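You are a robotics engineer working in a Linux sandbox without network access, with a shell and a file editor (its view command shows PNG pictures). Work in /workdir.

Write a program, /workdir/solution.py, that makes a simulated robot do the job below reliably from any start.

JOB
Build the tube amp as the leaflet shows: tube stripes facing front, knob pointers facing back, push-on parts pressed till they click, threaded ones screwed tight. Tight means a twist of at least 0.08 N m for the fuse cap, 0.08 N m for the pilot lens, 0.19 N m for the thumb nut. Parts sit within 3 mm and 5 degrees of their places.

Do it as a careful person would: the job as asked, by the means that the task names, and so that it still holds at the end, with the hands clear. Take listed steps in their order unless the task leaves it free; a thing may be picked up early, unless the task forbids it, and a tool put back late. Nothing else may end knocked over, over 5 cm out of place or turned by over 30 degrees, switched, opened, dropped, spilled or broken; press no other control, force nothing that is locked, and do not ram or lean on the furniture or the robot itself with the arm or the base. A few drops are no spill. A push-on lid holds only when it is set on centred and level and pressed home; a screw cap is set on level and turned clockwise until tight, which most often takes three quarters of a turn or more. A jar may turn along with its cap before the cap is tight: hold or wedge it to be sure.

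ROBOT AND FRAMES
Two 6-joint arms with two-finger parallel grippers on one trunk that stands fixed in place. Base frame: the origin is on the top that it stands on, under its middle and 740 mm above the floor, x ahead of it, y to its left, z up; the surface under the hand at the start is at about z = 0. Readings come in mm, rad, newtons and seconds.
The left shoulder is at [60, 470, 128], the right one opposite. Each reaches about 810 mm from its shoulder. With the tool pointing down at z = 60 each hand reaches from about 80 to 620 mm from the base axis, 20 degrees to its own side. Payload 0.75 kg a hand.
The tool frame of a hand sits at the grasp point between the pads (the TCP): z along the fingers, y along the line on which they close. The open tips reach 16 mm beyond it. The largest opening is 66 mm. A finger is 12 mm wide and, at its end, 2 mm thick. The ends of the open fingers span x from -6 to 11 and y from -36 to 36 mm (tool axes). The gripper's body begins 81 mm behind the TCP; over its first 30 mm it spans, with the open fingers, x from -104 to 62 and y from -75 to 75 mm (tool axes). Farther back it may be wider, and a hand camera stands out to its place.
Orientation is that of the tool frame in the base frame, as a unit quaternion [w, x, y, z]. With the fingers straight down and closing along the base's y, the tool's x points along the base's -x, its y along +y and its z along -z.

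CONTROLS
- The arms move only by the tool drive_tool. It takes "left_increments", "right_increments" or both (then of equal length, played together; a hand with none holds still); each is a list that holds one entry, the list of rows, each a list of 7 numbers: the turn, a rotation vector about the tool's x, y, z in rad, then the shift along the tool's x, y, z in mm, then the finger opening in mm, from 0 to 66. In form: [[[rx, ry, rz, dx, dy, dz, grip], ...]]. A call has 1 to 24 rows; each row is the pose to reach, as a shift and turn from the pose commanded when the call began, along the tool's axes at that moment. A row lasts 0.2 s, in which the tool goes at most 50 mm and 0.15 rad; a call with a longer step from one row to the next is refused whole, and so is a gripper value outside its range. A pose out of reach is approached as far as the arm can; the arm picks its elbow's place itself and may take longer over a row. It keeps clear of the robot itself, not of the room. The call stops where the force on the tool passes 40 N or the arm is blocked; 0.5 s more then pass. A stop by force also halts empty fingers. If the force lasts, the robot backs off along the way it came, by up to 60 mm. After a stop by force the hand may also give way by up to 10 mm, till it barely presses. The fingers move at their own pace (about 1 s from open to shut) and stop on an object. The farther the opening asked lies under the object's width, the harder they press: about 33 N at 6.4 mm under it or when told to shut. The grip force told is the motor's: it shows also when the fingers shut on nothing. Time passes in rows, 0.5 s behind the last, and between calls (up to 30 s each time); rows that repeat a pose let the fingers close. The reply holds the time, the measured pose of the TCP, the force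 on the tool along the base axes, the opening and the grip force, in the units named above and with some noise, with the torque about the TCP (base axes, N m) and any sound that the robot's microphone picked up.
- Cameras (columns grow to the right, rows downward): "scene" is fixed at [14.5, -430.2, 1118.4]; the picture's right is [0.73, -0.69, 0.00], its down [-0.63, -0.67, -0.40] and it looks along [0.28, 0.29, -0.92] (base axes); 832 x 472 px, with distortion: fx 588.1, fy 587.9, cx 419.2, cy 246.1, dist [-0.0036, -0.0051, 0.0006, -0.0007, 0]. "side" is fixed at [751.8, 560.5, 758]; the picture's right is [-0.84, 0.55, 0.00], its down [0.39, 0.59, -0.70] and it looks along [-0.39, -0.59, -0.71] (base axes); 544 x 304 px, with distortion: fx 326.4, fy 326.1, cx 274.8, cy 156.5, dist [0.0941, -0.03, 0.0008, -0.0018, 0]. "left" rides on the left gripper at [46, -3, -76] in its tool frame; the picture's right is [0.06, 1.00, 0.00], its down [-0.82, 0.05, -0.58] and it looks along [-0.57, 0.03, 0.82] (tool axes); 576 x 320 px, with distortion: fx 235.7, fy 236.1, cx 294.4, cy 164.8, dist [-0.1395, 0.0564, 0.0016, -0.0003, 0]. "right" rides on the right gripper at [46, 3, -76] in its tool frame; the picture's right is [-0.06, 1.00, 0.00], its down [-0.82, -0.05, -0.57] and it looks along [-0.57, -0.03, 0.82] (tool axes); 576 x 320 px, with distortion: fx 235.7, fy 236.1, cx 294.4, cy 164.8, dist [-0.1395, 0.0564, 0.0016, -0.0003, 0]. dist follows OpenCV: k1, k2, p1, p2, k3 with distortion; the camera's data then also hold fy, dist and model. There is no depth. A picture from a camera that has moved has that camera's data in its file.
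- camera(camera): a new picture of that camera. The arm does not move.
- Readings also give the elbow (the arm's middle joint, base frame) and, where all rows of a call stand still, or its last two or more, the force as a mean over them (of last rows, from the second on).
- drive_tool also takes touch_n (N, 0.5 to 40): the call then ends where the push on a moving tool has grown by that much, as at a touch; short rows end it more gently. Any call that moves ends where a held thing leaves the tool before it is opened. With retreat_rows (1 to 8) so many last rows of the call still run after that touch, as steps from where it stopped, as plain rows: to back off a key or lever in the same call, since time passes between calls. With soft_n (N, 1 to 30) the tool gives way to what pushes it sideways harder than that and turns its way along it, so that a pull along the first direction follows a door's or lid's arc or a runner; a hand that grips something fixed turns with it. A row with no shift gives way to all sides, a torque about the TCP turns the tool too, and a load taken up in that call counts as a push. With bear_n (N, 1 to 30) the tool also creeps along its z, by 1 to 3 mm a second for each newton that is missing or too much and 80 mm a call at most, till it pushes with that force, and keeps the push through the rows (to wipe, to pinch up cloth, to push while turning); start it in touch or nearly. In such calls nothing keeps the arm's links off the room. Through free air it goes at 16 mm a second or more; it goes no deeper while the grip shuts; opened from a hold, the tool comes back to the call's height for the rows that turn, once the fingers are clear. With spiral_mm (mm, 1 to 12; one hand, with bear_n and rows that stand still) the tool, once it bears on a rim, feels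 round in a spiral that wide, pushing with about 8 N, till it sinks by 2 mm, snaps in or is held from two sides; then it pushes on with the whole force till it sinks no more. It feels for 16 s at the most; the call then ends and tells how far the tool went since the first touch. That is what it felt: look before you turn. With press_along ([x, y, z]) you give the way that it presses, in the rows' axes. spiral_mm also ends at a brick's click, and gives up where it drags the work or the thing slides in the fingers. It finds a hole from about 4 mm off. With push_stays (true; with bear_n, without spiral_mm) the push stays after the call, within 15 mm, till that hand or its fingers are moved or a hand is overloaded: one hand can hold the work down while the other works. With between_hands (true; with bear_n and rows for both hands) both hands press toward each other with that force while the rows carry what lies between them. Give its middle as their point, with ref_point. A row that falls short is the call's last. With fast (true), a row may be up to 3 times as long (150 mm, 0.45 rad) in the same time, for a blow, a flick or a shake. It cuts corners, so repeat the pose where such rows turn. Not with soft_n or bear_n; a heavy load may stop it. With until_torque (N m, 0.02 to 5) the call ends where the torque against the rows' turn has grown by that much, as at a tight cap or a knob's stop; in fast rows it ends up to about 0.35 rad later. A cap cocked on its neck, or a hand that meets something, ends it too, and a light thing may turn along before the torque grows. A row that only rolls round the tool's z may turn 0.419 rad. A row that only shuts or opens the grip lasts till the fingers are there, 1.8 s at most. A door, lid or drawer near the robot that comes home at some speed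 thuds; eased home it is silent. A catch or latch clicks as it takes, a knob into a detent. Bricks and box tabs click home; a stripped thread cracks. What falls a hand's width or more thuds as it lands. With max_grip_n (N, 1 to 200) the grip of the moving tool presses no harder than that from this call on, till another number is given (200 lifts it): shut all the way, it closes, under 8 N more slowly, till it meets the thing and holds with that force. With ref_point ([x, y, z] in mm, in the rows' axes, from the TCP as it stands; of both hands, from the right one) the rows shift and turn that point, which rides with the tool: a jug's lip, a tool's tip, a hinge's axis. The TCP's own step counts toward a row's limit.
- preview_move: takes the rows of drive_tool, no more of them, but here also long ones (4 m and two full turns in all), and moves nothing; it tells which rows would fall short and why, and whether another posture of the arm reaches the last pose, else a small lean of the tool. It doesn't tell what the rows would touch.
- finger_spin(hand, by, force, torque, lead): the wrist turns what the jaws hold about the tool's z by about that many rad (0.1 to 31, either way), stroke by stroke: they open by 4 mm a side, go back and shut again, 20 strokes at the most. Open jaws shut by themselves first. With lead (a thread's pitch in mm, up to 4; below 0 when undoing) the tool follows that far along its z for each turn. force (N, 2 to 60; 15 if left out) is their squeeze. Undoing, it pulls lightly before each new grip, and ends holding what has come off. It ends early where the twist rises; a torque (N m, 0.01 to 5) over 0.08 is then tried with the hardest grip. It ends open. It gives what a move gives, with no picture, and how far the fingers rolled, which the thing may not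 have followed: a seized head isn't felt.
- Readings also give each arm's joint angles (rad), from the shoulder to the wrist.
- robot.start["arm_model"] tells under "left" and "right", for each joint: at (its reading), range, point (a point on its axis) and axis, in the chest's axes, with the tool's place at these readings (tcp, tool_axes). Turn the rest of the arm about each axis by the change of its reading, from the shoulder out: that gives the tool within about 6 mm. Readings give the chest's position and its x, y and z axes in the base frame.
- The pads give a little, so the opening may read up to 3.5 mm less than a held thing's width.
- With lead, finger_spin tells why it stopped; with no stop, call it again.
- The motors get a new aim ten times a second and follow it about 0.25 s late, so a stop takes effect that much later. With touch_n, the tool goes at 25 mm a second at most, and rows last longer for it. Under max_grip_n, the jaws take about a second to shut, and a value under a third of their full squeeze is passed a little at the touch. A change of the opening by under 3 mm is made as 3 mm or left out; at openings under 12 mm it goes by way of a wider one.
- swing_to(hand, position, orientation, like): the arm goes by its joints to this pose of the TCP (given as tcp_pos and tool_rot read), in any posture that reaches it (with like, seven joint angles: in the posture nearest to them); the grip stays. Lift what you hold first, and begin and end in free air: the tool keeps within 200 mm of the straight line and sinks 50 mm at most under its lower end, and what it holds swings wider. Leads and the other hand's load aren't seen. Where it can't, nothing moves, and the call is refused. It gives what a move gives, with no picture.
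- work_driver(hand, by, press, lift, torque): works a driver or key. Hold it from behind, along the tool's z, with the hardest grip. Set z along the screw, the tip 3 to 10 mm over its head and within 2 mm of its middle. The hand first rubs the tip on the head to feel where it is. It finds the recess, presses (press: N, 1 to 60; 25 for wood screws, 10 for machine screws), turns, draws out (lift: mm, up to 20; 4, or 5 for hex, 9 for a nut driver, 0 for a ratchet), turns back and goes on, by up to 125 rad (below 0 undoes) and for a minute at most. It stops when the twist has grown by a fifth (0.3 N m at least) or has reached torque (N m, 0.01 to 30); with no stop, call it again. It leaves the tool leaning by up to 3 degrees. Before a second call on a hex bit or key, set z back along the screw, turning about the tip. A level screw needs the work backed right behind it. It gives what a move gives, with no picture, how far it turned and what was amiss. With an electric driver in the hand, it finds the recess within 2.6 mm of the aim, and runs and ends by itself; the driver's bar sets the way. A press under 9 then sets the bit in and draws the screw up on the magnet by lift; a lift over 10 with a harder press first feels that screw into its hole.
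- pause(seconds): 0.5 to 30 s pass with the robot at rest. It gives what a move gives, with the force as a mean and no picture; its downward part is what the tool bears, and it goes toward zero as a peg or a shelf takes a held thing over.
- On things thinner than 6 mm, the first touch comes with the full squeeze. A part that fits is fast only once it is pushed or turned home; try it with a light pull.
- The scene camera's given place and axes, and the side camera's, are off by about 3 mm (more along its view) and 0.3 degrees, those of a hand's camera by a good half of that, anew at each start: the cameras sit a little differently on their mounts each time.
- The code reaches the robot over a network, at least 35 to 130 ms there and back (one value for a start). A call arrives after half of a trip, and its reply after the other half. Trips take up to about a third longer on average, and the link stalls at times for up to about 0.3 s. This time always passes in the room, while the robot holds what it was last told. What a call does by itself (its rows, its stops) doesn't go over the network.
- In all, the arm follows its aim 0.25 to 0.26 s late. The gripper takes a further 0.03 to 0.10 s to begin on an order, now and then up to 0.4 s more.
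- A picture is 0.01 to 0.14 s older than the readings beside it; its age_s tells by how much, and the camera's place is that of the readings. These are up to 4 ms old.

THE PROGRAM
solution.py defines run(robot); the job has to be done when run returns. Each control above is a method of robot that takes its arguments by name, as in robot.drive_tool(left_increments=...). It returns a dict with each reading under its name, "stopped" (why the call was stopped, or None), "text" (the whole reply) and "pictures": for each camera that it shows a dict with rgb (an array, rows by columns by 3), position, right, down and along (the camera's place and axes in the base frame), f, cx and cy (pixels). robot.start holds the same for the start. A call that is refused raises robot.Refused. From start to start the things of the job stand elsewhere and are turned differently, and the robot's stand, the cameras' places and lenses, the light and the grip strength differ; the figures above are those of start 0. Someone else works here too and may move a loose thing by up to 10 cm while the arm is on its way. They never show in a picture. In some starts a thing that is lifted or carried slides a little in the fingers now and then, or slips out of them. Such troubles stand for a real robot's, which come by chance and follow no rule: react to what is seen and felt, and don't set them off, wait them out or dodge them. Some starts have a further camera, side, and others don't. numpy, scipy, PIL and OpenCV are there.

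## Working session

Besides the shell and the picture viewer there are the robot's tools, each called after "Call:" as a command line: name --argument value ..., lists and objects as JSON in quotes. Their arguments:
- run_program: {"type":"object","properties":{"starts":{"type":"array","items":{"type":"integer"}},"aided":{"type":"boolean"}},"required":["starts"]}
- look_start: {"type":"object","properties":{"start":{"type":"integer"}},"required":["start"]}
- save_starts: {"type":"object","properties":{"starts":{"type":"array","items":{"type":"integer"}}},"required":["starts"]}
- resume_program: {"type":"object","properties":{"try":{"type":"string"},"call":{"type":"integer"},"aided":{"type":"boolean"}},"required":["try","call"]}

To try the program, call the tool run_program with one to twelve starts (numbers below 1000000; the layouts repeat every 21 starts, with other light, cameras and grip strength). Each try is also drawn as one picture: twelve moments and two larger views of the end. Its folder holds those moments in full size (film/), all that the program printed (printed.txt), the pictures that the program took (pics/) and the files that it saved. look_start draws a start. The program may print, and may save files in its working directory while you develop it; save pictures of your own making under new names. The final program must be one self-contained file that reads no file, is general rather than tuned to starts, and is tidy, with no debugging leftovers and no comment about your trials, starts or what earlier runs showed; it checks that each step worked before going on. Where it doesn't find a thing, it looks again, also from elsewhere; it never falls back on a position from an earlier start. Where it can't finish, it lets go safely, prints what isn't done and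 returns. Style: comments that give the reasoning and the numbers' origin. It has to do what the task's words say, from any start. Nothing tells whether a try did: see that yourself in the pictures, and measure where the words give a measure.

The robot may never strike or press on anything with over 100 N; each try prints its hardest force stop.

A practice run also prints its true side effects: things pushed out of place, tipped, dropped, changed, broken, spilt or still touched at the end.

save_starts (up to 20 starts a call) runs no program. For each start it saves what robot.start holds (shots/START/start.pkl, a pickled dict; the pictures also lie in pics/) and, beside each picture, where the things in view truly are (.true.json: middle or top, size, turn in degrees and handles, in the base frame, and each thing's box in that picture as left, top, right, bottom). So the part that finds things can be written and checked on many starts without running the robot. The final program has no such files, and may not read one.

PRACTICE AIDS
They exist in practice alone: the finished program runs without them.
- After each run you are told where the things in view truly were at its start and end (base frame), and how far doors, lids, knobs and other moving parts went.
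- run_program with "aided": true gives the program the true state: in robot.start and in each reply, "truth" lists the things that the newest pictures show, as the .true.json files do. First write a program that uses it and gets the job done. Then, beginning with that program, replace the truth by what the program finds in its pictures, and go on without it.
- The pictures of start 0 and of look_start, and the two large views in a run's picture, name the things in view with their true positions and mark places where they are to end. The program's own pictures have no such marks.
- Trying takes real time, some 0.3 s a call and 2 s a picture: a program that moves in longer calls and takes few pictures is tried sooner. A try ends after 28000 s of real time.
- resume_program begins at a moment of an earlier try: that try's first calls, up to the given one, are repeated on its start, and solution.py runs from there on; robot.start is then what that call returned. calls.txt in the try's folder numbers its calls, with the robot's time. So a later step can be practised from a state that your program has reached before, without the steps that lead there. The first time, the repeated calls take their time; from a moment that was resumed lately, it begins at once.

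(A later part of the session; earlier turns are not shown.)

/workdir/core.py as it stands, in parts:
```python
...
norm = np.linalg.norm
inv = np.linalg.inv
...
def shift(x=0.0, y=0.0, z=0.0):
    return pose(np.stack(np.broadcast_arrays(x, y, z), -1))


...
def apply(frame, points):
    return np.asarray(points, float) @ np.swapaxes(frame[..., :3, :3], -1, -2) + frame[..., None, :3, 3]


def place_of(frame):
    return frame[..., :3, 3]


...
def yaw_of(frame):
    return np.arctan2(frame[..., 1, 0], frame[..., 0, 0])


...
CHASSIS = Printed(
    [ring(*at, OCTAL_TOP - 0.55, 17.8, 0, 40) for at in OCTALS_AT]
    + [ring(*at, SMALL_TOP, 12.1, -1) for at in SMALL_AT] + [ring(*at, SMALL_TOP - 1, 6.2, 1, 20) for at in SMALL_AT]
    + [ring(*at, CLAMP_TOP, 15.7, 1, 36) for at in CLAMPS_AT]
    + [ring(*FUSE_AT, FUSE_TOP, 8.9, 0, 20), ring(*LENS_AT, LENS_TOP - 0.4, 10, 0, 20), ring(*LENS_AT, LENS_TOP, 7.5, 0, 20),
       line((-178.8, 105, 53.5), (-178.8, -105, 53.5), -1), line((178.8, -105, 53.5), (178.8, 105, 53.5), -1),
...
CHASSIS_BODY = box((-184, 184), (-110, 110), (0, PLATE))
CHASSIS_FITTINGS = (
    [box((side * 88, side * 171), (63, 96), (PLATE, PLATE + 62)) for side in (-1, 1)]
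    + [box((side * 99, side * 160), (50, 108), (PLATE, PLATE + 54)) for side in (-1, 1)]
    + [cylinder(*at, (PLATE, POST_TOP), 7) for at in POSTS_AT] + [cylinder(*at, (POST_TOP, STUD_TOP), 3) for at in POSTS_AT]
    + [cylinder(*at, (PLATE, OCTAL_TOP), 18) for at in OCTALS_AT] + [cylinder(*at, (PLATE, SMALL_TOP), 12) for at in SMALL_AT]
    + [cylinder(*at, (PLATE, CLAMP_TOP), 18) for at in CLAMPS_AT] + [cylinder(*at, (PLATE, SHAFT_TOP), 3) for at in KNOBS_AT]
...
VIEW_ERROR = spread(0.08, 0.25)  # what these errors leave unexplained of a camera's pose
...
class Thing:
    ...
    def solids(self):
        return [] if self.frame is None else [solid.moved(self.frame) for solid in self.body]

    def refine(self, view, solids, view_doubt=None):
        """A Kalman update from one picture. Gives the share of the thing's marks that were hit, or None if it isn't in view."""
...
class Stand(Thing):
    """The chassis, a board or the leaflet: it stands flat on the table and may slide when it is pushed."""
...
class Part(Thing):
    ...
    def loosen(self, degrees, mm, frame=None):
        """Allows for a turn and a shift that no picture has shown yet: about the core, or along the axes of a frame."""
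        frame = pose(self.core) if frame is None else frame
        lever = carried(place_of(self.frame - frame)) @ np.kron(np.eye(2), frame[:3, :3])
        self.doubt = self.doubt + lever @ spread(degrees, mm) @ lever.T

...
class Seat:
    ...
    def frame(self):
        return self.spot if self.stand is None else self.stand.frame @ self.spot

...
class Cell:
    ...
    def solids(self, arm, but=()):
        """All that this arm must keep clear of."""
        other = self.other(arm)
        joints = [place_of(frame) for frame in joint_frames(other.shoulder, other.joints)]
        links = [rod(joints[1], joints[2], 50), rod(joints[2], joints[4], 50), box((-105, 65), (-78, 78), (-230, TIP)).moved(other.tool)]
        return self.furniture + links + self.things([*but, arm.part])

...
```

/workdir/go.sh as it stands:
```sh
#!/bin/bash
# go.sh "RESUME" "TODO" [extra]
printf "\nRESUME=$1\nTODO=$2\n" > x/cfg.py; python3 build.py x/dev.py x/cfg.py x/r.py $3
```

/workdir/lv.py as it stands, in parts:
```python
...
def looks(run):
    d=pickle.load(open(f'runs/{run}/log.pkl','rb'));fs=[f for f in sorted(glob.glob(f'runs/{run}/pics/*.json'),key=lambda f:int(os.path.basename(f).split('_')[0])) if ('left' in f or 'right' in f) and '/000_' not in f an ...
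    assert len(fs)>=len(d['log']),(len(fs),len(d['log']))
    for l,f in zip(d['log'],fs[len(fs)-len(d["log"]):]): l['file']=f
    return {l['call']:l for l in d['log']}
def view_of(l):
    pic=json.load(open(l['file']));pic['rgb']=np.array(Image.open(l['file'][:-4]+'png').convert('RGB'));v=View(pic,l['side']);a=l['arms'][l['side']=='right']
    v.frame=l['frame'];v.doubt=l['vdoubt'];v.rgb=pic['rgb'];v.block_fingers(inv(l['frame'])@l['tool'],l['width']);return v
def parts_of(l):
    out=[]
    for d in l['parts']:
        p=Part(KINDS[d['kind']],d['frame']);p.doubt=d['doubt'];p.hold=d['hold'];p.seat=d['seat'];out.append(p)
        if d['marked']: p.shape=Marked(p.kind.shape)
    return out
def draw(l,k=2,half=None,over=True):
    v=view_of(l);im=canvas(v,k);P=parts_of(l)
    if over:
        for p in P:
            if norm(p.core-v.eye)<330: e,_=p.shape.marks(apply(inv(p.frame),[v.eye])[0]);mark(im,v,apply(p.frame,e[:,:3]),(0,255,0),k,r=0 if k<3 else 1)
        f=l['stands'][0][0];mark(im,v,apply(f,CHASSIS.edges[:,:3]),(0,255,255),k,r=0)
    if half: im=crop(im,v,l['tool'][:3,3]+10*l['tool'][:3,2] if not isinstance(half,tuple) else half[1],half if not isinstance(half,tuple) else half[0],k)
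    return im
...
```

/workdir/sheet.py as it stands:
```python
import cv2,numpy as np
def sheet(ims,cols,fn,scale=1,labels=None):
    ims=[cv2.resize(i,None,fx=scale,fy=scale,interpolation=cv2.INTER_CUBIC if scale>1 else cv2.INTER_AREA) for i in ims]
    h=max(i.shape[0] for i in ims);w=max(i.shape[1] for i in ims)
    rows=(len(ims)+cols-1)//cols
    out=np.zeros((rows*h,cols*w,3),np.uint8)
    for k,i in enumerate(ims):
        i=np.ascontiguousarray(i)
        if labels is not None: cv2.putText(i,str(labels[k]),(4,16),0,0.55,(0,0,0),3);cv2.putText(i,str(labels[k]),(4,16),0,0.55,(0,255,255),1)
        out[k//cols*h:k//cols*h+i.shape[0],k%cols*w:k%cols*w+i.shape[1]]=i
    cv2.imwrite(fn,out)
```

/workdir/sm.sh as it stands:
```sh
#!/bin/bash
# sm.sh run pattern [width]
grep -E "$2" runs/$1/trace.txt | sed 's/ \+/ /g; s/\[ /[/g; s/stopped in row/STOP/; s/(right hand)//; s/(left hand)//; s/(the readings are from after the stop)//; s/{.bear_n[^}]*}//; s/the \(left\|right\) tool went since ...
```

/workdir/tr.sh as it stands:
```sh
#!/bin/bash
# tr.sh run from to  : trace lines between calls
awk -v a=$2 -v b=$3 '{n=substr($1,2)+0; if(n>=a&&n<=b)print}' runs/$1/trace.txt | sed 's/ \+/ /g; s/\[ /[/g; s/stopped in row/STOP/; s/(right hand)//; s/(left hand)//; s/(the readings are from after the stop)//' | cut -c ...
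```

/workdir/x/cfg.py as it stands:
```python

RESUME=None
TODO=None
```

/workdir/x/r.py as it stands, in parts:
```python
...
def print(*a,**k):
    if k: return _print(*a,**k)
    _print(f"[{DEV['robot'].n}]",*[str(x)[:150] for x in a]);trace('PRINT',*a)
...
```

```bash
cd /workdir; cat t64.py; cat lv.py; sed -n 95,250p src/c_view.py
```

```text
# held-part sightings under tight and wide priors
from lv import *
import copy
TN={'tube shield':'shield','filter capacitor':'capacitor','power tube':'power tube','rectifier tube':'rectifier','small tube':'small tube','amp knob':'knob','tube guard':'guard'}
out=[]
for run in sys.argv[1:]:
    L=looks(run);tc=None
    for c,l in L.items():
        T=l['truth'] or [];tc=([t for t in T if t['name']=='amp chassis'] or [tc])[0]
        if 'check_hold' not in l['tag']: continue
        v=view_of(l);row=[]
        for deg,mm in (((.2,.7,.2),(.4,.2,.4)),((.2,3.5,.2),(3,.2,3))):
            P=parts_of(l);p=[q for q in P if q.hold is not None][0];p.doubt=p.doubt.copy()
            ch=Stand(CHASSIS,[CHASSIS_BODY,*CHASSIS_FITTINGS],l['stands'][0][0]);S=ch.solids()+[s for q in P if q is not p for s in q.solids()]
            f0=p.frame;p.loosen(deg,mm,l['tool']@shift(PAD,0,8));sh=p.refine(v,S,VIEW_ERROR) or 0
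            g=ch.frame@inv(shift(*tc['centre'][:2])@turn(Z,rad(tc['yaw']))@shift(0,1));f=inv(g)@p.frame
            mid=apply(f,[[0,0,p.kind.height/2]])[0];ts=sorted([t for t in T if TN.get(t['name'])==p.kind.name],key=lambda t:norm(mid-t['centre']))
            ok=ts and norm(mid-ts[0]['centre'])<20
            d=inv(l['tool']@shift(PAD,0,8));tw=twist_between(d@f0@inv(d@f0),d@p.frame@inv(d@f0))
            row+=[sh,*((ts[0]['centre']-mid) if ok else [np.nan]*3),ts[0]['tilt']-np.degrees(angle_between(axis_of(f),Z)) if ok else np.nan,np.degrees(tw[1]),tw[3],tw[5]]
        out.append((run,c,p.kind.name,np.array(row)))
pickle.dump(out,open('/tmp/t64.pkl','wb'))
# lv.py run call [call...] : pictures of looks with the model drawn in
import sys,json,pickle,os
from dv import *
from sheet import sheet
from PIL import Image
def looks(run):
    d=pickle.load(open(f'runs/{run}/log.pkl','rb'));fs=[f for f in sorted(glob.glob(f'runs/{run}/pics/*.json'),key=lambda f:int(os.path.basename(f).split('_')[0])) if ('left' in f or 'right' in f) and '/000_' not in f and 'true' not in f]
    assert len(fs)>=len(d['log']),(len(fs),len(d['log']))
    for l,f in zip(d['log'],fs[len(fs)-len(d["log"]):]): l['file']=f
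    return {l['call']:l for l in d['log']}
def view_of(l):
    pic=json.load(open(l['file']));pic['rgb']=np.array(Image.open(l['file'][:-4]+'png').convert('RGB'));v=View(pic,l['side']);a=l['arms'][l['side']=='right']
    v.frame=l['frame'];v.doubt=l['vdoubt'];v.rgb=pic['rgb'];v.block_fingers(inv(l['frame'])@l['tool'],l['width']);return v
def parts_of(l):
    out=[]
    for d in l['parts']:
        p=Part(KINDS[d['kind']],d['frame']);p.doubt=d['doubt'];p.hold=d['hold'];p.seat=d['seat'];out.append(p)
        if d['marked']: p.shape=Marked(p.kind.shape)
    return out
def draw(l,k=2,half=None,over=True):
    v=view_of(l);im=canvas(v,k);P=parts_of(l)
    if over:
        for p in P:
            if norm(p.core-v.eye)<330: e,_=p.shape.marks(apply(inv(p.frame),[v.eye])[0]);mark(im,v,apply(p.frame,e[:,:3]),(0,255,0),k,r=0 if k<3 else 1)
        f=l['stands'][0][0];mark(im,v,apply(f,CHASSIS.edges[:,:3]),(0,255,255),k,r=0)
    if half: im=crop(im,v,l['tool'][:3,3]+10*l['tool'][:3,2] if not isinstance(half,tuple) else half[1],half if not isinstance(half,tuple) else half[0],k)
    return im
if __name__=='__main__':
    L=looks(sys.argv[1]);half=int(sys.argv[2]);cs=[int(a) for a in sys.argv[3:]];k=3 if half and half<70 else 2 if half else 1
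    sheet([draw(L[c],k if half else 2,half) for c in cs],min(len(cs),4 if half else 2),'v/a.png',1 if half else .7,[str(c) for c in cs])
    def block_fingers(self, tool_in_camera, opening):
        """Masks the fingers, with three pixels to spare for the camera's mounting error."""
        mask = np.zeros(self.blocked.shape, np.uint8)
        for side in (-1, 1):
            rings = np.array([[(x, side * (opening / 2 + y), z) for x in (x0, x1) for y in (inner, outer)]
                              for z, x0, x1, inner, outer in FINGER])
            steps = np.linspace(rings[:-1], rings[1:], 5, axis=1).reshape(-1, 4, 3)
            for corners in np.concatenate([steps[:-1], steps[1:]], 1):
                local = apply(tool_in_camera, corners)
                if local[:, 2].min() > 5:
                    cv2.fillConvexPoly(mask, cv2.convexHull(np.rint(self.pixels(local)).astype(np.int32)), 1)
        self.blocked = cv2.dilate(mask, np.ones((7, 7), np.uint8)) > 0

    def normals(self, edges, frame=None):
        """Pixels of the edge points and the picture's directions across the edges."""
        uv = self.project(edges[..., :3], frame)
        along = unit(self.project(edges[..., :3] + 0.2 * edges[..., 3:6], frame) - uv)
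        return uv, np.stack([-along[..., 1], along[..., 0]], -1)

    def slopes(self, blur):
        """The direction of the strongest change of colour at each pixel, at full length only for clear edges."""
        if blur not in self.known_slopes:
            smooth = cv2.GaussianBlur(self.log, (0, 0), blur)
            both = np.stack([cv2.Sobel(smooth, -1, 1, 0), cv2.Sobel(smooth, -1, 0, 1)], -1) / 8
            channel = (both ** 2).sum(-1).argmax(-1)
            best = np.take_along_axis(both, channel[..., None, None], 2)[:, :, 0]
            best /= norm(best, axis=-1, keepdims=True) + 0.02
            best[self.blocked] = best[[0, -1]] = best[:, [0, -1]] = 0
            self.known_slopes[blur] = best.astype(np.float16)  # dozens of views are kept at a time
        return self.known_slopes[blur]

    def agreement(self, slopes, uv, across, polarity):
        """About 1 for an edge point on a picture's edge of its direction, about 0 anywhere else."""
        slope = self.lookup(slopes, uv).astype(float)
        crossing = (slope * across).sum(-1)
        return np.where(polarity == 0, 2.75 * np.abs(crossing) - 1.75 * norm(slope, axis=-1), crossing * polarity)

    def find_edges(self, edges, reach):
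        """Seeks each edge point across its edge, preferring near ones. Gives which were found, where, and the normals."""
        uv, across = self.normals(edges)
        steps = np.arange(-reach - 1, reach + 1.01, 0.5)
        grid = (uv[:, None] + steps[:, None] * across[:, None]).astype(np.float32)
        profile = cv2.remap(self.log, grid[..., 0], grid[..., 1], cv2.INTER_CUBIC, borderMode=cv2.BORDER_REPLICATE)
        change = profile[:, 2:] - profile[:, :-2]
        strength = norm(change, axis=2) * (change.sum(2) * edges[:, 6:7] >= 0)
        before, here, after, steps = strength[:, :-2], strength[:, 1:-1], strength[:, 2:], steps[2:-2]
        score = np.where((here > before) & (here >= after), np.minimum(here, 0.25), 0) * np.exp(-0.85 * (steps / reach) ** 2)
        best = np.arange(len(edges)), score.argmax(1)
        fraction = 0.25 * (before[best] - after[best]) / np.minimum(before[best] - 2 * here[best] + after[best], -1e-6)
        found = score[best] > 0.035
        return found, (uv + (steps[best[1]] + fraction)[:, None] * across)[found], across[found]

    def find_dots(self, points, reach):
        """Seeks small dark dots. Gives which were found, and where."""
        grey = cv2.transform(self.log, np.full((1, 3), 1 / 3))
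        darkness = cv2.GaussianBlur(grey, (0, 0), 2.2) - cv2.GaussianBlur(grey, (0, 0), 0.6)
        steps = np.arange(-reach, reach + 0.01, 0.25)
        offsets = np.stack(np.meshgrid(steps, steps), -1).reshape(-1, 2)
        grid = (self.project(points)[:, None] + offsets).astype(np.float32)
        values = cv2.remap(darkness, grid[..., 0], grid[..., 1], cv2.INTER_CUBIC)
        best = values.argmax(1)
        found = (np.abs(offsets[best]).max(1) < reach) & (values.max(1) > 0.025)
        return found, grid[np.arange(len(points)), best][found]


def likeness(view, shape, frames, blur):
    """For each of a stack of poses: how well the shape's edges and paints agree with the picture, from 0
    to about 1, and what share of it is in the picture."""
    frames, edges, spots = shape.sketches(frames, view.eye)
    cameras = inv(frames) @ view.frame
    uv, across = view.normals(edges, cameras)
    shown = view.shows(uv)
    score = (view.agreement(view.slopes(blur), uv, across, edges[..., 6]) * shown).sum(-1) / (shown.sum(-1) + 1)
    if spots is not None:
        uv, paint = view.project(spots[..., :3], cameras), spots[..., 3].astype(int)
        counted = view.shows(uv) & (paint >= 0)
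        right = (view.lookup(view.paints, uv) >> paint) % 2 == 1
        score = (0.15 + 0.85 * score) * (0.25 + 0.75 * ((right & counted).sum(-1) + 0.7) / (counted.sum(-1) + 1))
    return score, shown.mean(-1)


def robust_step(residuals, size, prior_offset, prior_weight, scale, noise=1.0):
    """One Gauss-Newton step for `size` unknowns with a prior, in which far-off residuals count little.
    residuals(step) gives pixels for a stack of steps. Returns the step and the information in the residuals."""
    table = residuals(np.vstack([np.zeros(size), 1e-4 * np.eye(size)]))
    slope = (table[0] - table[1:]).T / 1e-4
    weight = 1 / (1 + (table[0] / scale) ** 2) / noise ** 2
    information = slope.T @ (slope * weight[:, None])
    return np.linalg.solve(information + prior_weight,
                           slope.T @ (weight * table[0]) - prior_weight @ prior_offset), information


@dataclass
class Fit:
    frame: np.ndarray
    information: np.ndarray  # what the picture alone tells on the frame's twist
    hits: int  # marks that lie on the picture's own
    share: float

    def alone(self, prior, covariance):
        """Takes the prior out of the fit again. Gives the twist that the picture alone speaks for, and its covariance."""
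        noise = inv(self.information + 1e-3 * inv(covariance))
        return noise @ (self.information + inv(covariance)) @ twist_between(prior, self.frame), noise


def fit(view, shape, prior, covariance, solids=()):
    """Moves a shape from its prior pose till its edges and dots meet the picture's. None if too little of it is in view."""
    def visible(frame):
        edges, dots = shape.marks(apply(inv(frame), [view.eye])[0])
        places = apply(frame, dots)
        near = norm(places - view.eye, axis=1) < 1.25 * view.focal[0]  # farther dots are under 2 px
        return edges[view.sees(apply(frame, edges[:, :3]), solids)], dots[near & view.sees(places, solids)]

    def cameras(frame, twists):
        return inv(nudged(frame, twists)) @ view.frame

    weight, (edges, dots) = inv(covariance), visible(prior)
    if len(edges) < 20:
        return None

    # The less is known, the more poses are drawn from the prior; each is also slid across the picture.
    some = edges[::1 + len(edges) // 200]
    draws = np.random.default_rng(0).multivariate_normal(np.zeros(6), covariance, 300)
    blur = np.median(np.std(view.project(some[:, :3], cameras(prior, draws[:30])), axis=0).max(-1))
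    draws = np.vstack([np.zeros(6), draws[:int(np.clip(blur ** 2, 0, 300))]])
    reach = int(np.clip(2 * blur, 4, 12)) // 2 * 2
    slides, starts = np.mgrid[-reach:reach + 1:2, -reach:reach + 1:2].reshape(2, -1).T, []
    for draw, uv, across in zip(draws, *view.normals(some, cameras(prior, draws))):
        score = view.agreement(view.slopes(1.3), uv + slides[:, None], across, some[:, 6]).mean(-1)
        starts.append((score.max(), nudged(prior, draw), uv + slides[score.argmax()]))

    fits = []
    for _, frame, wanted in sorted(starts, key=lambda start: -start[0])[:4]:
        step, _ = robust_step(lambda d: (wanted - view.project(some[:, :3], cameras(frame, d))).reshape(len(d), -1),
                              6, twist_between(prior, frame), weight, 1e3)
        frame = nudged(frame, step)
        for reach in (4, 3, 2, 2):
            edges, dots = visible(frame)
            if len(edges) < 20:
                break
            on_edge, edge_uv, across = view.find_edges(moved_edges(frame, edges), reach)
            on_dot, dot_uv = view.find_dots(apply(frame, dots), min(reach, 3)) if len(dots) else ([], np.zeros((0, 2)))

            def residuals(d):
                frames = cameras(frame, d)
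                return np.hstack([((edge_uv - view.project(edges[on_edge, :3], frames)) * across).sum(-1),
                                  1.5 * (dot_uv - view.project(dots[on_dot], frames)).reshape(len(d), -1)])
            for _ in range(3):
                step, information = robust_step(residuals, 6, twist_between(prior, frame), weight, 0.3 * reach)
                frame = nudged(frame, step)
        else:
            hits = int((np.abs(residuals(np.zeros((1, 6)))) < 0.8).sum())
            fits.append(Fit(frame, information, hits, hits / (len(edges) + 2 * len(dots))))
    return max(fits, key=lambda found: found.hits, default=None)
```

```bash
cd /workdir && grep -E "guard" runs/035_start124/trace.txt | cut -c1-200 | head -30; n=$(grep -E "SEAT 16" runs/035_start124/trace.txt | head -1 | sed 's/\[\([0-9]*\)\].*/\1/'); ./tr.sh 035_start124 $n $((n+26)) 150 | grep -v travel; for r in runs/03[2-5]*; do echo $r $(grep -E "INSPECT guard" $r/trace.txt | cut -c1-120); done
```

```text
[121] FIND_PARTS missing [] guard@[ 343. -452.   29.] ax[ -0.  -3. 100.] rectifier@[304. 302.  66.] ax[  2.  -3. 100.] pilot lens@[ 461. -382.   25.] ax[-7.  9. 99.] fuse cap@[ 397. -375.   22.] ax[88
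[827] SEAT 16 guard
[833] EXAMINE guard v2 [159, 61, 100]
[833] INSPECT guard@[ 328. -456.   28.] ax[ -0.   0. 100.] TRUE-est [15.6 -1.   0.3] tilt 0/0 yaw 1
[833] PLAN guard right cost 0.0 tilt 0/0 at [50.   0.   6.5] to seat stroke 3.1
[869] SEAT 16 guard
[873] EXAMINE guard v2 [164, 66, 100]
[873] INSPECT guard@[ 328. -454.   28.] ax[  0.   0. 100.] TRUE-est [ 4.1 -0.6 -0.2] tilt 0/0 yaw 1
[873] PLAN guard right cost 0.0 tilt 0/0 at [-0.   0.   6.5] to seat stroke 3.1
[827] look l tracked
[827] SIGHT True 0.64 moved [2.5 1.1 1. 0.1 1.2 -3.3] rel[-0.1 0.2 -1.1] tilt0.9 yaw-0 TRUE-est [0.1 -0.5 0.6] tilt 0/1 yaw -4
[827] CHECK_SEATED -1.1 rel[-0.1 0.2 -1.1] tilt0.9 yaw-0 TRUE-est [0.1 -0.5 0.6] tilt 0/1 yaw -4
[827] SEAT 16 guard
[831] look r 
[833] look r 
[833] EXAMINE guard v2 [159, 61, 100]
[833] INSPECT guard@[328. -456. 28.] ax[-0. 0. 100.] TRUE-est [15.6 -1. 0.3] tilt 0/0 yaw 1
[833] PLAN guard right cost 0.0 tilt 0/0 at [50. 0. 6.5] to seat stroke 3.1
[835] look r 
[835] SIGHT True 0.88 moved [-0.2 0.2 0. 12.1 0.1 0.6] TRUE-est [15.4 -1.3 0.3] tilt 0/1 yaw 1
[836] r grip>move_to 1 t1768 p[139.4 -394.8 52.6] w55.5 F[2. -1.2 4.3] Tz-0.01/0.00 
[837] r grip>move_to 4 t1770 p[139. -395. 32.5] w55.5 F[-0.2 -0.2 3.4] Tz-0.00/0.00 
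[838] r grip>set_fingers 1 t1771 p[138.9 -394.9 32. ] w45.3 F[-3.1 0.2 3.2] Tz-0.02/0.03 
[839] r pick>move_to 4 t1772 p[139.2 -395. 49.5] w45.3 F[-0.8 0.4 -7.2] Tz0.02/-0.01 
[841] look r tracked
[841] SIGHT True 0.75 moved [0.2 -1.2 -0.2 11.8 -1.6 -0.6] TRUE-est [12.2 -3.5 0.9] tilt 1/1 yaw 0
[842] r lower>settle 2 t1778 p[51.5 0.9 195.1] w45.3 F[9.6 18.3 4.4] Tz-0.01/0.00 
[843] look r tracked
[843] SIGHT True 0.81 moved [0. -1. 0.1 11.8 -1.3 -0.5] TRUE-est [12.5 -3.1 0.5] tilt 0/0 yaw 1
[844] r lower>move_to 7 t1781 p[53.7 1. 191.1] w45.3 F[9.6 15.3 6.1] Tz-0.05/0.03 
[845] r lower>sink 10 t1783 p[53.7 0.9 191. ] w45.3 F[3.1 3.8 10. ] Tz-0.10/0.11 
[846] r sink>feel_for_hole 2 {'bear_n': 8, 'spiral_mm': 2, 'press_along': [0.02, -0.01, 1.0]} t1792 p[55.7 4.1 185.4] w45.3 F[3.8 6.6 6.8] Tz-0.09/0.0
[847] r lower>move_to 6 t1793 p[55.7 1.2 185.5] w45.3 F[10.9 16.2 10.6] Tz0.13/-0.14 
[848] r lower>sink 10 t1796 p[56. 0.4 185.2] w45.3 F[7.7 7.1 24.8] Tz0.25/-0.24 
[849] r set_in>relax 4 t1797 p[55.7 0.2 185.3] w45.3 F[4.6 6.2 4.1] Tz0.08/-0.08 
[850] r set_in>move_to 4 t1798 p[55.8 -1.1 195.1] w45.3 F[-7.5 -15.4 -8.8] Tz0.02/0.00 
[851] r lower>settle 2 t1800 p[56.1 -0.4 193.3] w45.3 F[-6. -14.4 -9.3] Tz0.08/-0.05 
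[852] r lower>settle 2 t1800 p[55.6 -0.6 197.5] w45.3 F[-3.6 -14.6 -8.8] Tz0.05/-0.02 
[853] r lower>settle 2 t1801 p[55.6 -0.6 197.4] w45.3 F[4.7 -3.9 -1.9] Tz-0.10/0.11 
runs/032_start1 [967] INSPECT guard@[ 347. -448. 28.] ax[ -0. 0. 100.] [200.0, 65.0, 0.0, [100.0, 100.0], 100.0] TRUE-est [-0.5 0.6
runs/032_start15
runs/032_start16
runs/032_start2
runs/032_start3 [920] INSPECT guard@[ 336. -457. 27.] ax[ 0. 0. 100.] [200.0, 62.0, 0.0, [100.0, 96.0], 100.0] TRUE-est [ 0.4 -0.2
runs/032_start4
runs/032_start6 [853] INSPECT guard@[ 342. -453. 28.] ax[ 0. 0. 100.] [200.0, 71.0, 0.0, [90.0, 96.0], 100.0] TRUE-est [-1.4 -0.1 -
runs/032_start9
runs/033_start10 [812] INSPECT guard@[ 344. -450. 29.] ax[ 0. 0. 100.] TRUE-est [-3.2 -1.4 -0.5] tilt 0/0 yaw -1
runs/033_start11
runs/033_start2 [861] INSPECT guard@[ 339. -446. 27.] ax[ -0. 0. 100.] TRUE-est [-1.9 0.3 0.7] tilt 0/0 yaw -0
runs/033_start4
runs/033_start5 [792] INSPECT guard@[ 327. -444. 28.] ax[ -0. -0. 100.] TRUE-est [-0.3 -0.7 -0. ] tilt 0/0 yaw 0
runs/033_start7
runs/033_start8
runs/033_start9 [940] INSPECT guard@[ 331. -463. 29.] ax[ -0. 0. 100.] TRUE-est [ 1.3 2. -0.9] tilt 0/0 yaw 1
runs/034_start0
runs/035_start105 [758] INSPECT guard@[ 357. -462. 29.] ax[ -0. 0. 100.] TRUE-est [ 1.3 -0.5 -0.6] tilt 0/0 yaw -0
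runs/035_start117 [874] INSPECT guard@[ 339. -462. 29.] ax[ 0. 0. 100.] TRUE-est [-1.6 -1.7 -0.5] tilt 0/0 yaw 0 [904] INSPECT guard@[ 339. -461. 28.] ax[ 0. 0. 100.] TRUE-est [-1.9 -0.5 0.2] tilt 0/0 yaw 0 [908] INSPECT guard@[ 339. -460. 28.] ax[ 0. -0. 100.] TRUE-est [-1.7 -0.9 0.1] tilt 0/0 yaw 0
runs/035_start118 [819] INSPECT guard@[ 356. -446. 27.] ax[ 0. -0. 100.] TRUE-est [-0.8 -0.1 0.8] tilt 0/0 yaw 0
runs/035_start119 [965] INSPECT guard@[ 345. -454. 28.] ax[ -0. 0. 100.] TRUE-est [-0.9 1.4 0.4] tilt 0/0 yaw -0
runs/035_start122 [918] INSPECT guard@[ 344. -456. 29.] ax[ -0. 0. 100.] TRUE-est [ 1. 1. -0.6] tilt 0/0 yaw 0
runs/035_start123 [1215] INSPECT guard@[ 347. -455. 27.] ax[ -0. 0. 100.] TRUE-est [-2.6 -0.3 0.8] tilt 0/0 yaw -0
runs/035_start124 [833] INSPECT guard@[ 328. -456. 28.] ax[ -0. 0. 100.] TRUE-est [15.6 -1. 0.3] tilt 0/0 yaw 1 [873] INSPECT guard@[ 328. -454. 28.] ax[ 0. 0. 100.] TRUE-est [ 4.1 -0.6 -0.2] tilt 0/0 yaw 1
runs/035_start125 [771] INSPECT guard@[ 343. -404. 28.] ax[ -0. 0. 100.] TRUE-est [ 1.4 -1.3 -0.2] tilt 0/0 yaw 0grep: runs/034_start0/trace.txt: No such file or directory
```

```bash
cd /workdir && ./go.sh None None >/dev/null; cat > t71.py <<'E'
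# guard sightings: share at shifts of one stripe
from lv import *
for run in sys.argv[1:]:
    L=looks(run)
    for c,l in L.items():
        P=parts_of(l);g=[q for q in P if q.kind.name=='guard']
        if not g: continue
        t=l['tag']
        near=norm(g[0].core-place_of(l['frame']))<230
        if not near or not any(k in t for k in('check_hold','grip','check_seated')) or 'screw_in' in t: continue
        if g[0].hold is None and norm(place_of(inv(g[0].frame)@l['tool'])[:2]*[.3,1])>25: continue
        v=view_of(l);row=[]
        for s in (-12,0,12):
            P=parts_of(l);p=[q for q in P if q.kind.name=='guard'][0];p.doubt=p.doubt.copy()
            ch=Stand(CHASSIS,[CHASSIS_BODY,*CHASSIS_FITTINGS],l['stands'][0][0]);S=ch.solids()+[s for q in P if q is not p for s in q.solids()]
            p.frame=p.frame@shift(s);p.loosen(1,(1.5,1.5,.5));row.append(round(100*(p.refine(v,S,VIEW_ERROR) or 0)))
        print(run[4:],c,t.split('>')[-2][:6],row,end=' | ')
    print()
E
python3 t71.py 035_start124 035_start105 035_start117 035_start118 035_start119 035_start122 035_start123 035_start125 | sed 's/start[0-9]* //g'
```

```text
835 pick [69, 74, 88] | 841 set_in [71, 73, 83] | 843 lower [72, 81, 82] | 855 lower [73, 77, 89] | 863 set_in [69, 89, 78] | 875 pick [78, 94, 75] | 882 set_in [77, 91, 76] | 884 lower [79, 91, 74] | 891 push_o [85, 94, 84] | 
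760 pick [78, 97, 78] | 766 set_in [83, 94, 82] | 768 lower [82, 92, 78] | 774 push_o [87, 94, 83] | 
876 pick [80, 92, 75] | 910 pick [83, 98, 81] | 917 set_in [81, 98, 81] | 920 lower [85, 98, 80] | 927 push_o [85, 97, 88] | 
821 pick [78, 95, 86] | 828 set_in [77, 93, 71] | 830 lower [82, 95, 73] | 837 push_o [82, 92, 78] | 
968 pick [75, 89, 66] | 975 set_in [73, 85, 72] | 977 lower [75, 87, 74] | 985 push_o [80, 94, 74] | 
921 pick [82, 92, 88] | 928 set_in [91, 93, 89] | 932 lower [86, 89, 86] | 942 push_o [87, 92, 79] | 
1217 pick [76, 89, 75] | 1224 set_in [73, 74, 63] | 1226 lower [72, 72, 60] | 1234 push_o [75, 82, 58] | 
773 pick [75, 92, 82] | 780 set_in [80, 94, 80] | 782 lower [77, 91, 81] | 789 push_o [84, 95, 80] | 
```

```bash
cd /workdir && ./sm.sh 035_start123 "SEAT|EXAMINE|INSPECT|FIND_PARTS|PRINT|PLAN " 175 | awk '{n=substr($1,2)+0; if((n>120&&n<200)||(n>440&&n<640)||(n>1330&&n<1440))print}' | grep -v "FILL TROUBLE"
```

```text
[125] FIND_PARTS missing ['thumb nut'] guard@[348. -456. 29.] ax[2. 4. 100.] rectifier@[304. 311. 66.] ax[2. -4. 100.] pilot lens@[441. -387. 26.] ax[-18. 15. 97.] fuse cap@[2
[130] EXAMINE pilot lens v2 [140, 61, 100]
[130] EXAMINE fuse cap v2 [85, 7, 100]
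[130] INSPECT pilot lens@[440. -387. 25.] ax[-0. -0. 100.] 
[130] SEAT 0 fuse cap
[136] EXAMINE fuse cap v2 [72, 0, 100]
[139] EXAMINE fuse cap v3 [76, 4, 100]
[139] INSPECT TROUBLE the fuse cap@[218. -242. 71.] ax[-84. -22. 50.] 
[139] PRINT Trouble: the fuse cap is not where it seemed to be.
[155] FIND_PARTS missing ['thumb nut'] fuse cap@[439. -328. 35.] ax[-16. 13. 98.]
[160] EXAMINE fuse cap v2 [67, 21, 100]
[163] EXAMINE fuse cap v3 [92, 2, 100]
[165] EXAMINE fuse cap v4 [69, 3, 100]
[165] INSPECT TROUBLE the fuse cap@[443. -335. 3.] ax[-1. -10. -100.] 
[165] FIND_PARTS missing ['thumb nut'] fuse cap@[441. -329. 33.] ax[-4. 14. 99.]
[170] EXAMINE fuse cap v2 [83, 4, 100]
[172] EXAMINE fuse cap v3 [68, 2, 100]
[172] INSPECT TROUBLE the fuse cap@[440. -331. 16.] ax[8. -91. 40.] 
[451] CHECK_SEATED -0.4 rel[-0.2 -0.1 -0.4] tilt0.1 yaw-105 
[451] SEAT 2 knob
[456] EXAMINE knob v2 [37, 6, 0]
[458] EXAMINE knob v3 [36, 3, 0]
[458] INSPECT TROUBLE the knob@[247. -465. 16.] ax[25. 10. 96.] 
[458] PRINT Trouble: the knob is not where it seemed to be.
[471] FIND_PARTS missing ['thumb nut'] knob@[378. -328. 21.] ax[4. -1. 100.]
[477] EXAMINE knob v2 [158, 25, 80]
[477] INSPECT knob@[378. -329. 19.] ax[0. 0. 100.] TRUE-est [-2.5 -0.4 0.3] tilt 0/0 yaw -0
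[477] SEAT 2 knob
[481] EXAMINE knob v2 [156, 22, 81]
[481] INSPECT knob@[378. -328. 19.] ax[0. -0. 100.] TRUE-est [-2.1 -0.5 0.4] tilt 0/0 yaw -1
[481] PLAN knob right cost 0.1 tilt 0/0 at [0. 0. 14.5] to seat stroke 4.0
[507] CHECK_SEATED -0.1 rel[-0. 0. -0.1] tilt0.4 yaw1 TRUE-est [-1.1 -0.1 0.1] tilt 0/0 yaw 0
[507] SEAT 3 knob
[513] EXAMINE knob v2 [110, 0, 7]
[515] EXAMINE knob v3 [39, 2, 0]
[515] INSPECT TROUBLE the knob@[239. -441. 19.] ax[-100. -5. -5.] 
[515] PRINT Trouble: the knob is not where it seemed to be.
[528] FIND_PARTS missing ['thumb nut'] knob@[322. -390. 20.] ax[-40. -11. 91.]
[533] EXAMINE knob v2 [88, 4, -3]
[535] EXAMINE knob v3 [102, 6, 0]
[538] EXAMINE knob v4 [101, 9, 0]
[541] EXAMINE knob v5 [103, 6, 0]
[541] INSPECT TROUBLE the knob@[321. -388. 11.] ax[-5. -5. -100.] 
[541] FIND_PARTS missing ['thumb nut'] knob@[318. -325. 19.] ax[7. -7. 100.]
[545] EXAMINE knob v2 [155, 24, 79]
[545] INSPECT knob@[318. -326. 18.] ax[-0. -0. 100.] TRUE-est [-2.2 -0.3 0.7] tilt 0/0 yaw -2
[545] SEAT 3 knob
[549] EXAMINE knob v2 [149, 24, 80]
[549] INSPECT knob@[318. -326. 18.] ax[0. 0. 100.] TRUE-est [-2.3 -0.4 0.6] tilt 0/0 yaw 1
[549] PLAN knob right cost 0.1 tilt 0/0 at [0. 0. 14.5] to seat stroke 0.2
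[575] CHECK_SEATED 0.1 rel[0.1 -0.1 0.1] tilt0.1 yaw-3 TRUE-est [-0.9 0.1 -0.1] tilt 0/0 yaw 0
[575] SEAT 4 knob
[580] EXAMINE knob v2 [30, 7, 0]
[582] EXAMINE knob v3 [58, 1, 0]
[582] INSPECT TROUBLE the knob@[259. -462. 29.] ax[4. 91. -41.] 
[582] PRINT Trouble: the knob is not where it seemed to be.
[598] FIND_PARTS missing ['thumb nut'] knob@[312. -468. 17.] ax[-9. 57. 82.]
[603] EXAMINE knob v2 [57, 7, 0]
[605] EXAMINE knob v3 [31, 1, 0]
[605] INSPECT TROUBLE the knob@[312. -464. 22.] ax[-50. 30. 81.] 
[605] FIND_PARTS missing ['thumb nut', 'knob'] 
[1356] CHECK_SEATED 0.3 rel[-0.4 -0.2 0.3] tilt0.2 yaw132 
[1356] SEAT 18 thumb nut
[1356] PRINT Trouble: no thumb nut is to be seen.
[1421] FIND_PARTS missing [] thumb nut@[321. -390. 15.] ax[-21. 12. 97.]
[1425] EXAMINE thumb nut v2 [128, 12, 100]
[1425] INSPECT thumb nut@[321. -388. 17.] ax[0. -0. 100.] 
[1425] SEAT 18 thumb nut
[1429] EXAMINE thumb nut v2 [157, 16, 100]
[1429] INSPECT thumb nut@[321. -388. 17.] ax[0. -0. 100.] 
[1429] PLAN thumb nut right cost 0.6 tilt 0/0 at [-0. 0. 13.5] to seat stroke 5.4
```

```bash
cd /workdir && cat > t72.py <<'E'
from lv import *
L=looks(sys.argv[1]);cs=[c for c,l in L.items() if 'survey' in l['tag'] and l['side']=='right' and c<int(sys.argv[2])]
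print(cs);l1=L[min(c for c in L if c>=int(sys.argv[2]))]
for c in cs: L[c]['parts']=l1['parts']
print([(d['kind'],apply(d['frame'],[[0,0,10]])[0].round()) for d in l1['parts'] if d['frame'][1,3]<-100])
print([(place_of(f).round(),np.degrees(yaw_of(f)).round()) for f,_ in l1['stands']])
sheet([draw(L[c],2) for c in cs[:6]],2,'v/a.png',.7,[str(c) for c in cs[:6]])
E
python3 t72.py 035_start123 126
```

```text
[88, 90, 92, 96, 98, 100, 103, 105, 108, 110, 112, 114, 117, 120, 123]
[('thumb nut', array([ 172., -297.,   11.])), ('guard', array([ 348., -456.,   31.])), ('knob', array([ 239., -464.,   15.])), ('knob', array([ 241., -444.,   15.])), ('knob', array([ 274., -464.,   17.])), ('pilot lens', array([ 442., -388.,   21.])), ('fuse cap', array([ 216., -224.,   60.]))]
[(array([316., -72.,   0.]), np.float64(-90.0)), (array([335., 250.,  -1.]), np.float64(0.0)), (array([ 354., -401.,    1.]), np.float64(1.0)), (array([ 507., -418.,    0.]), np.float64(0.0))]
```

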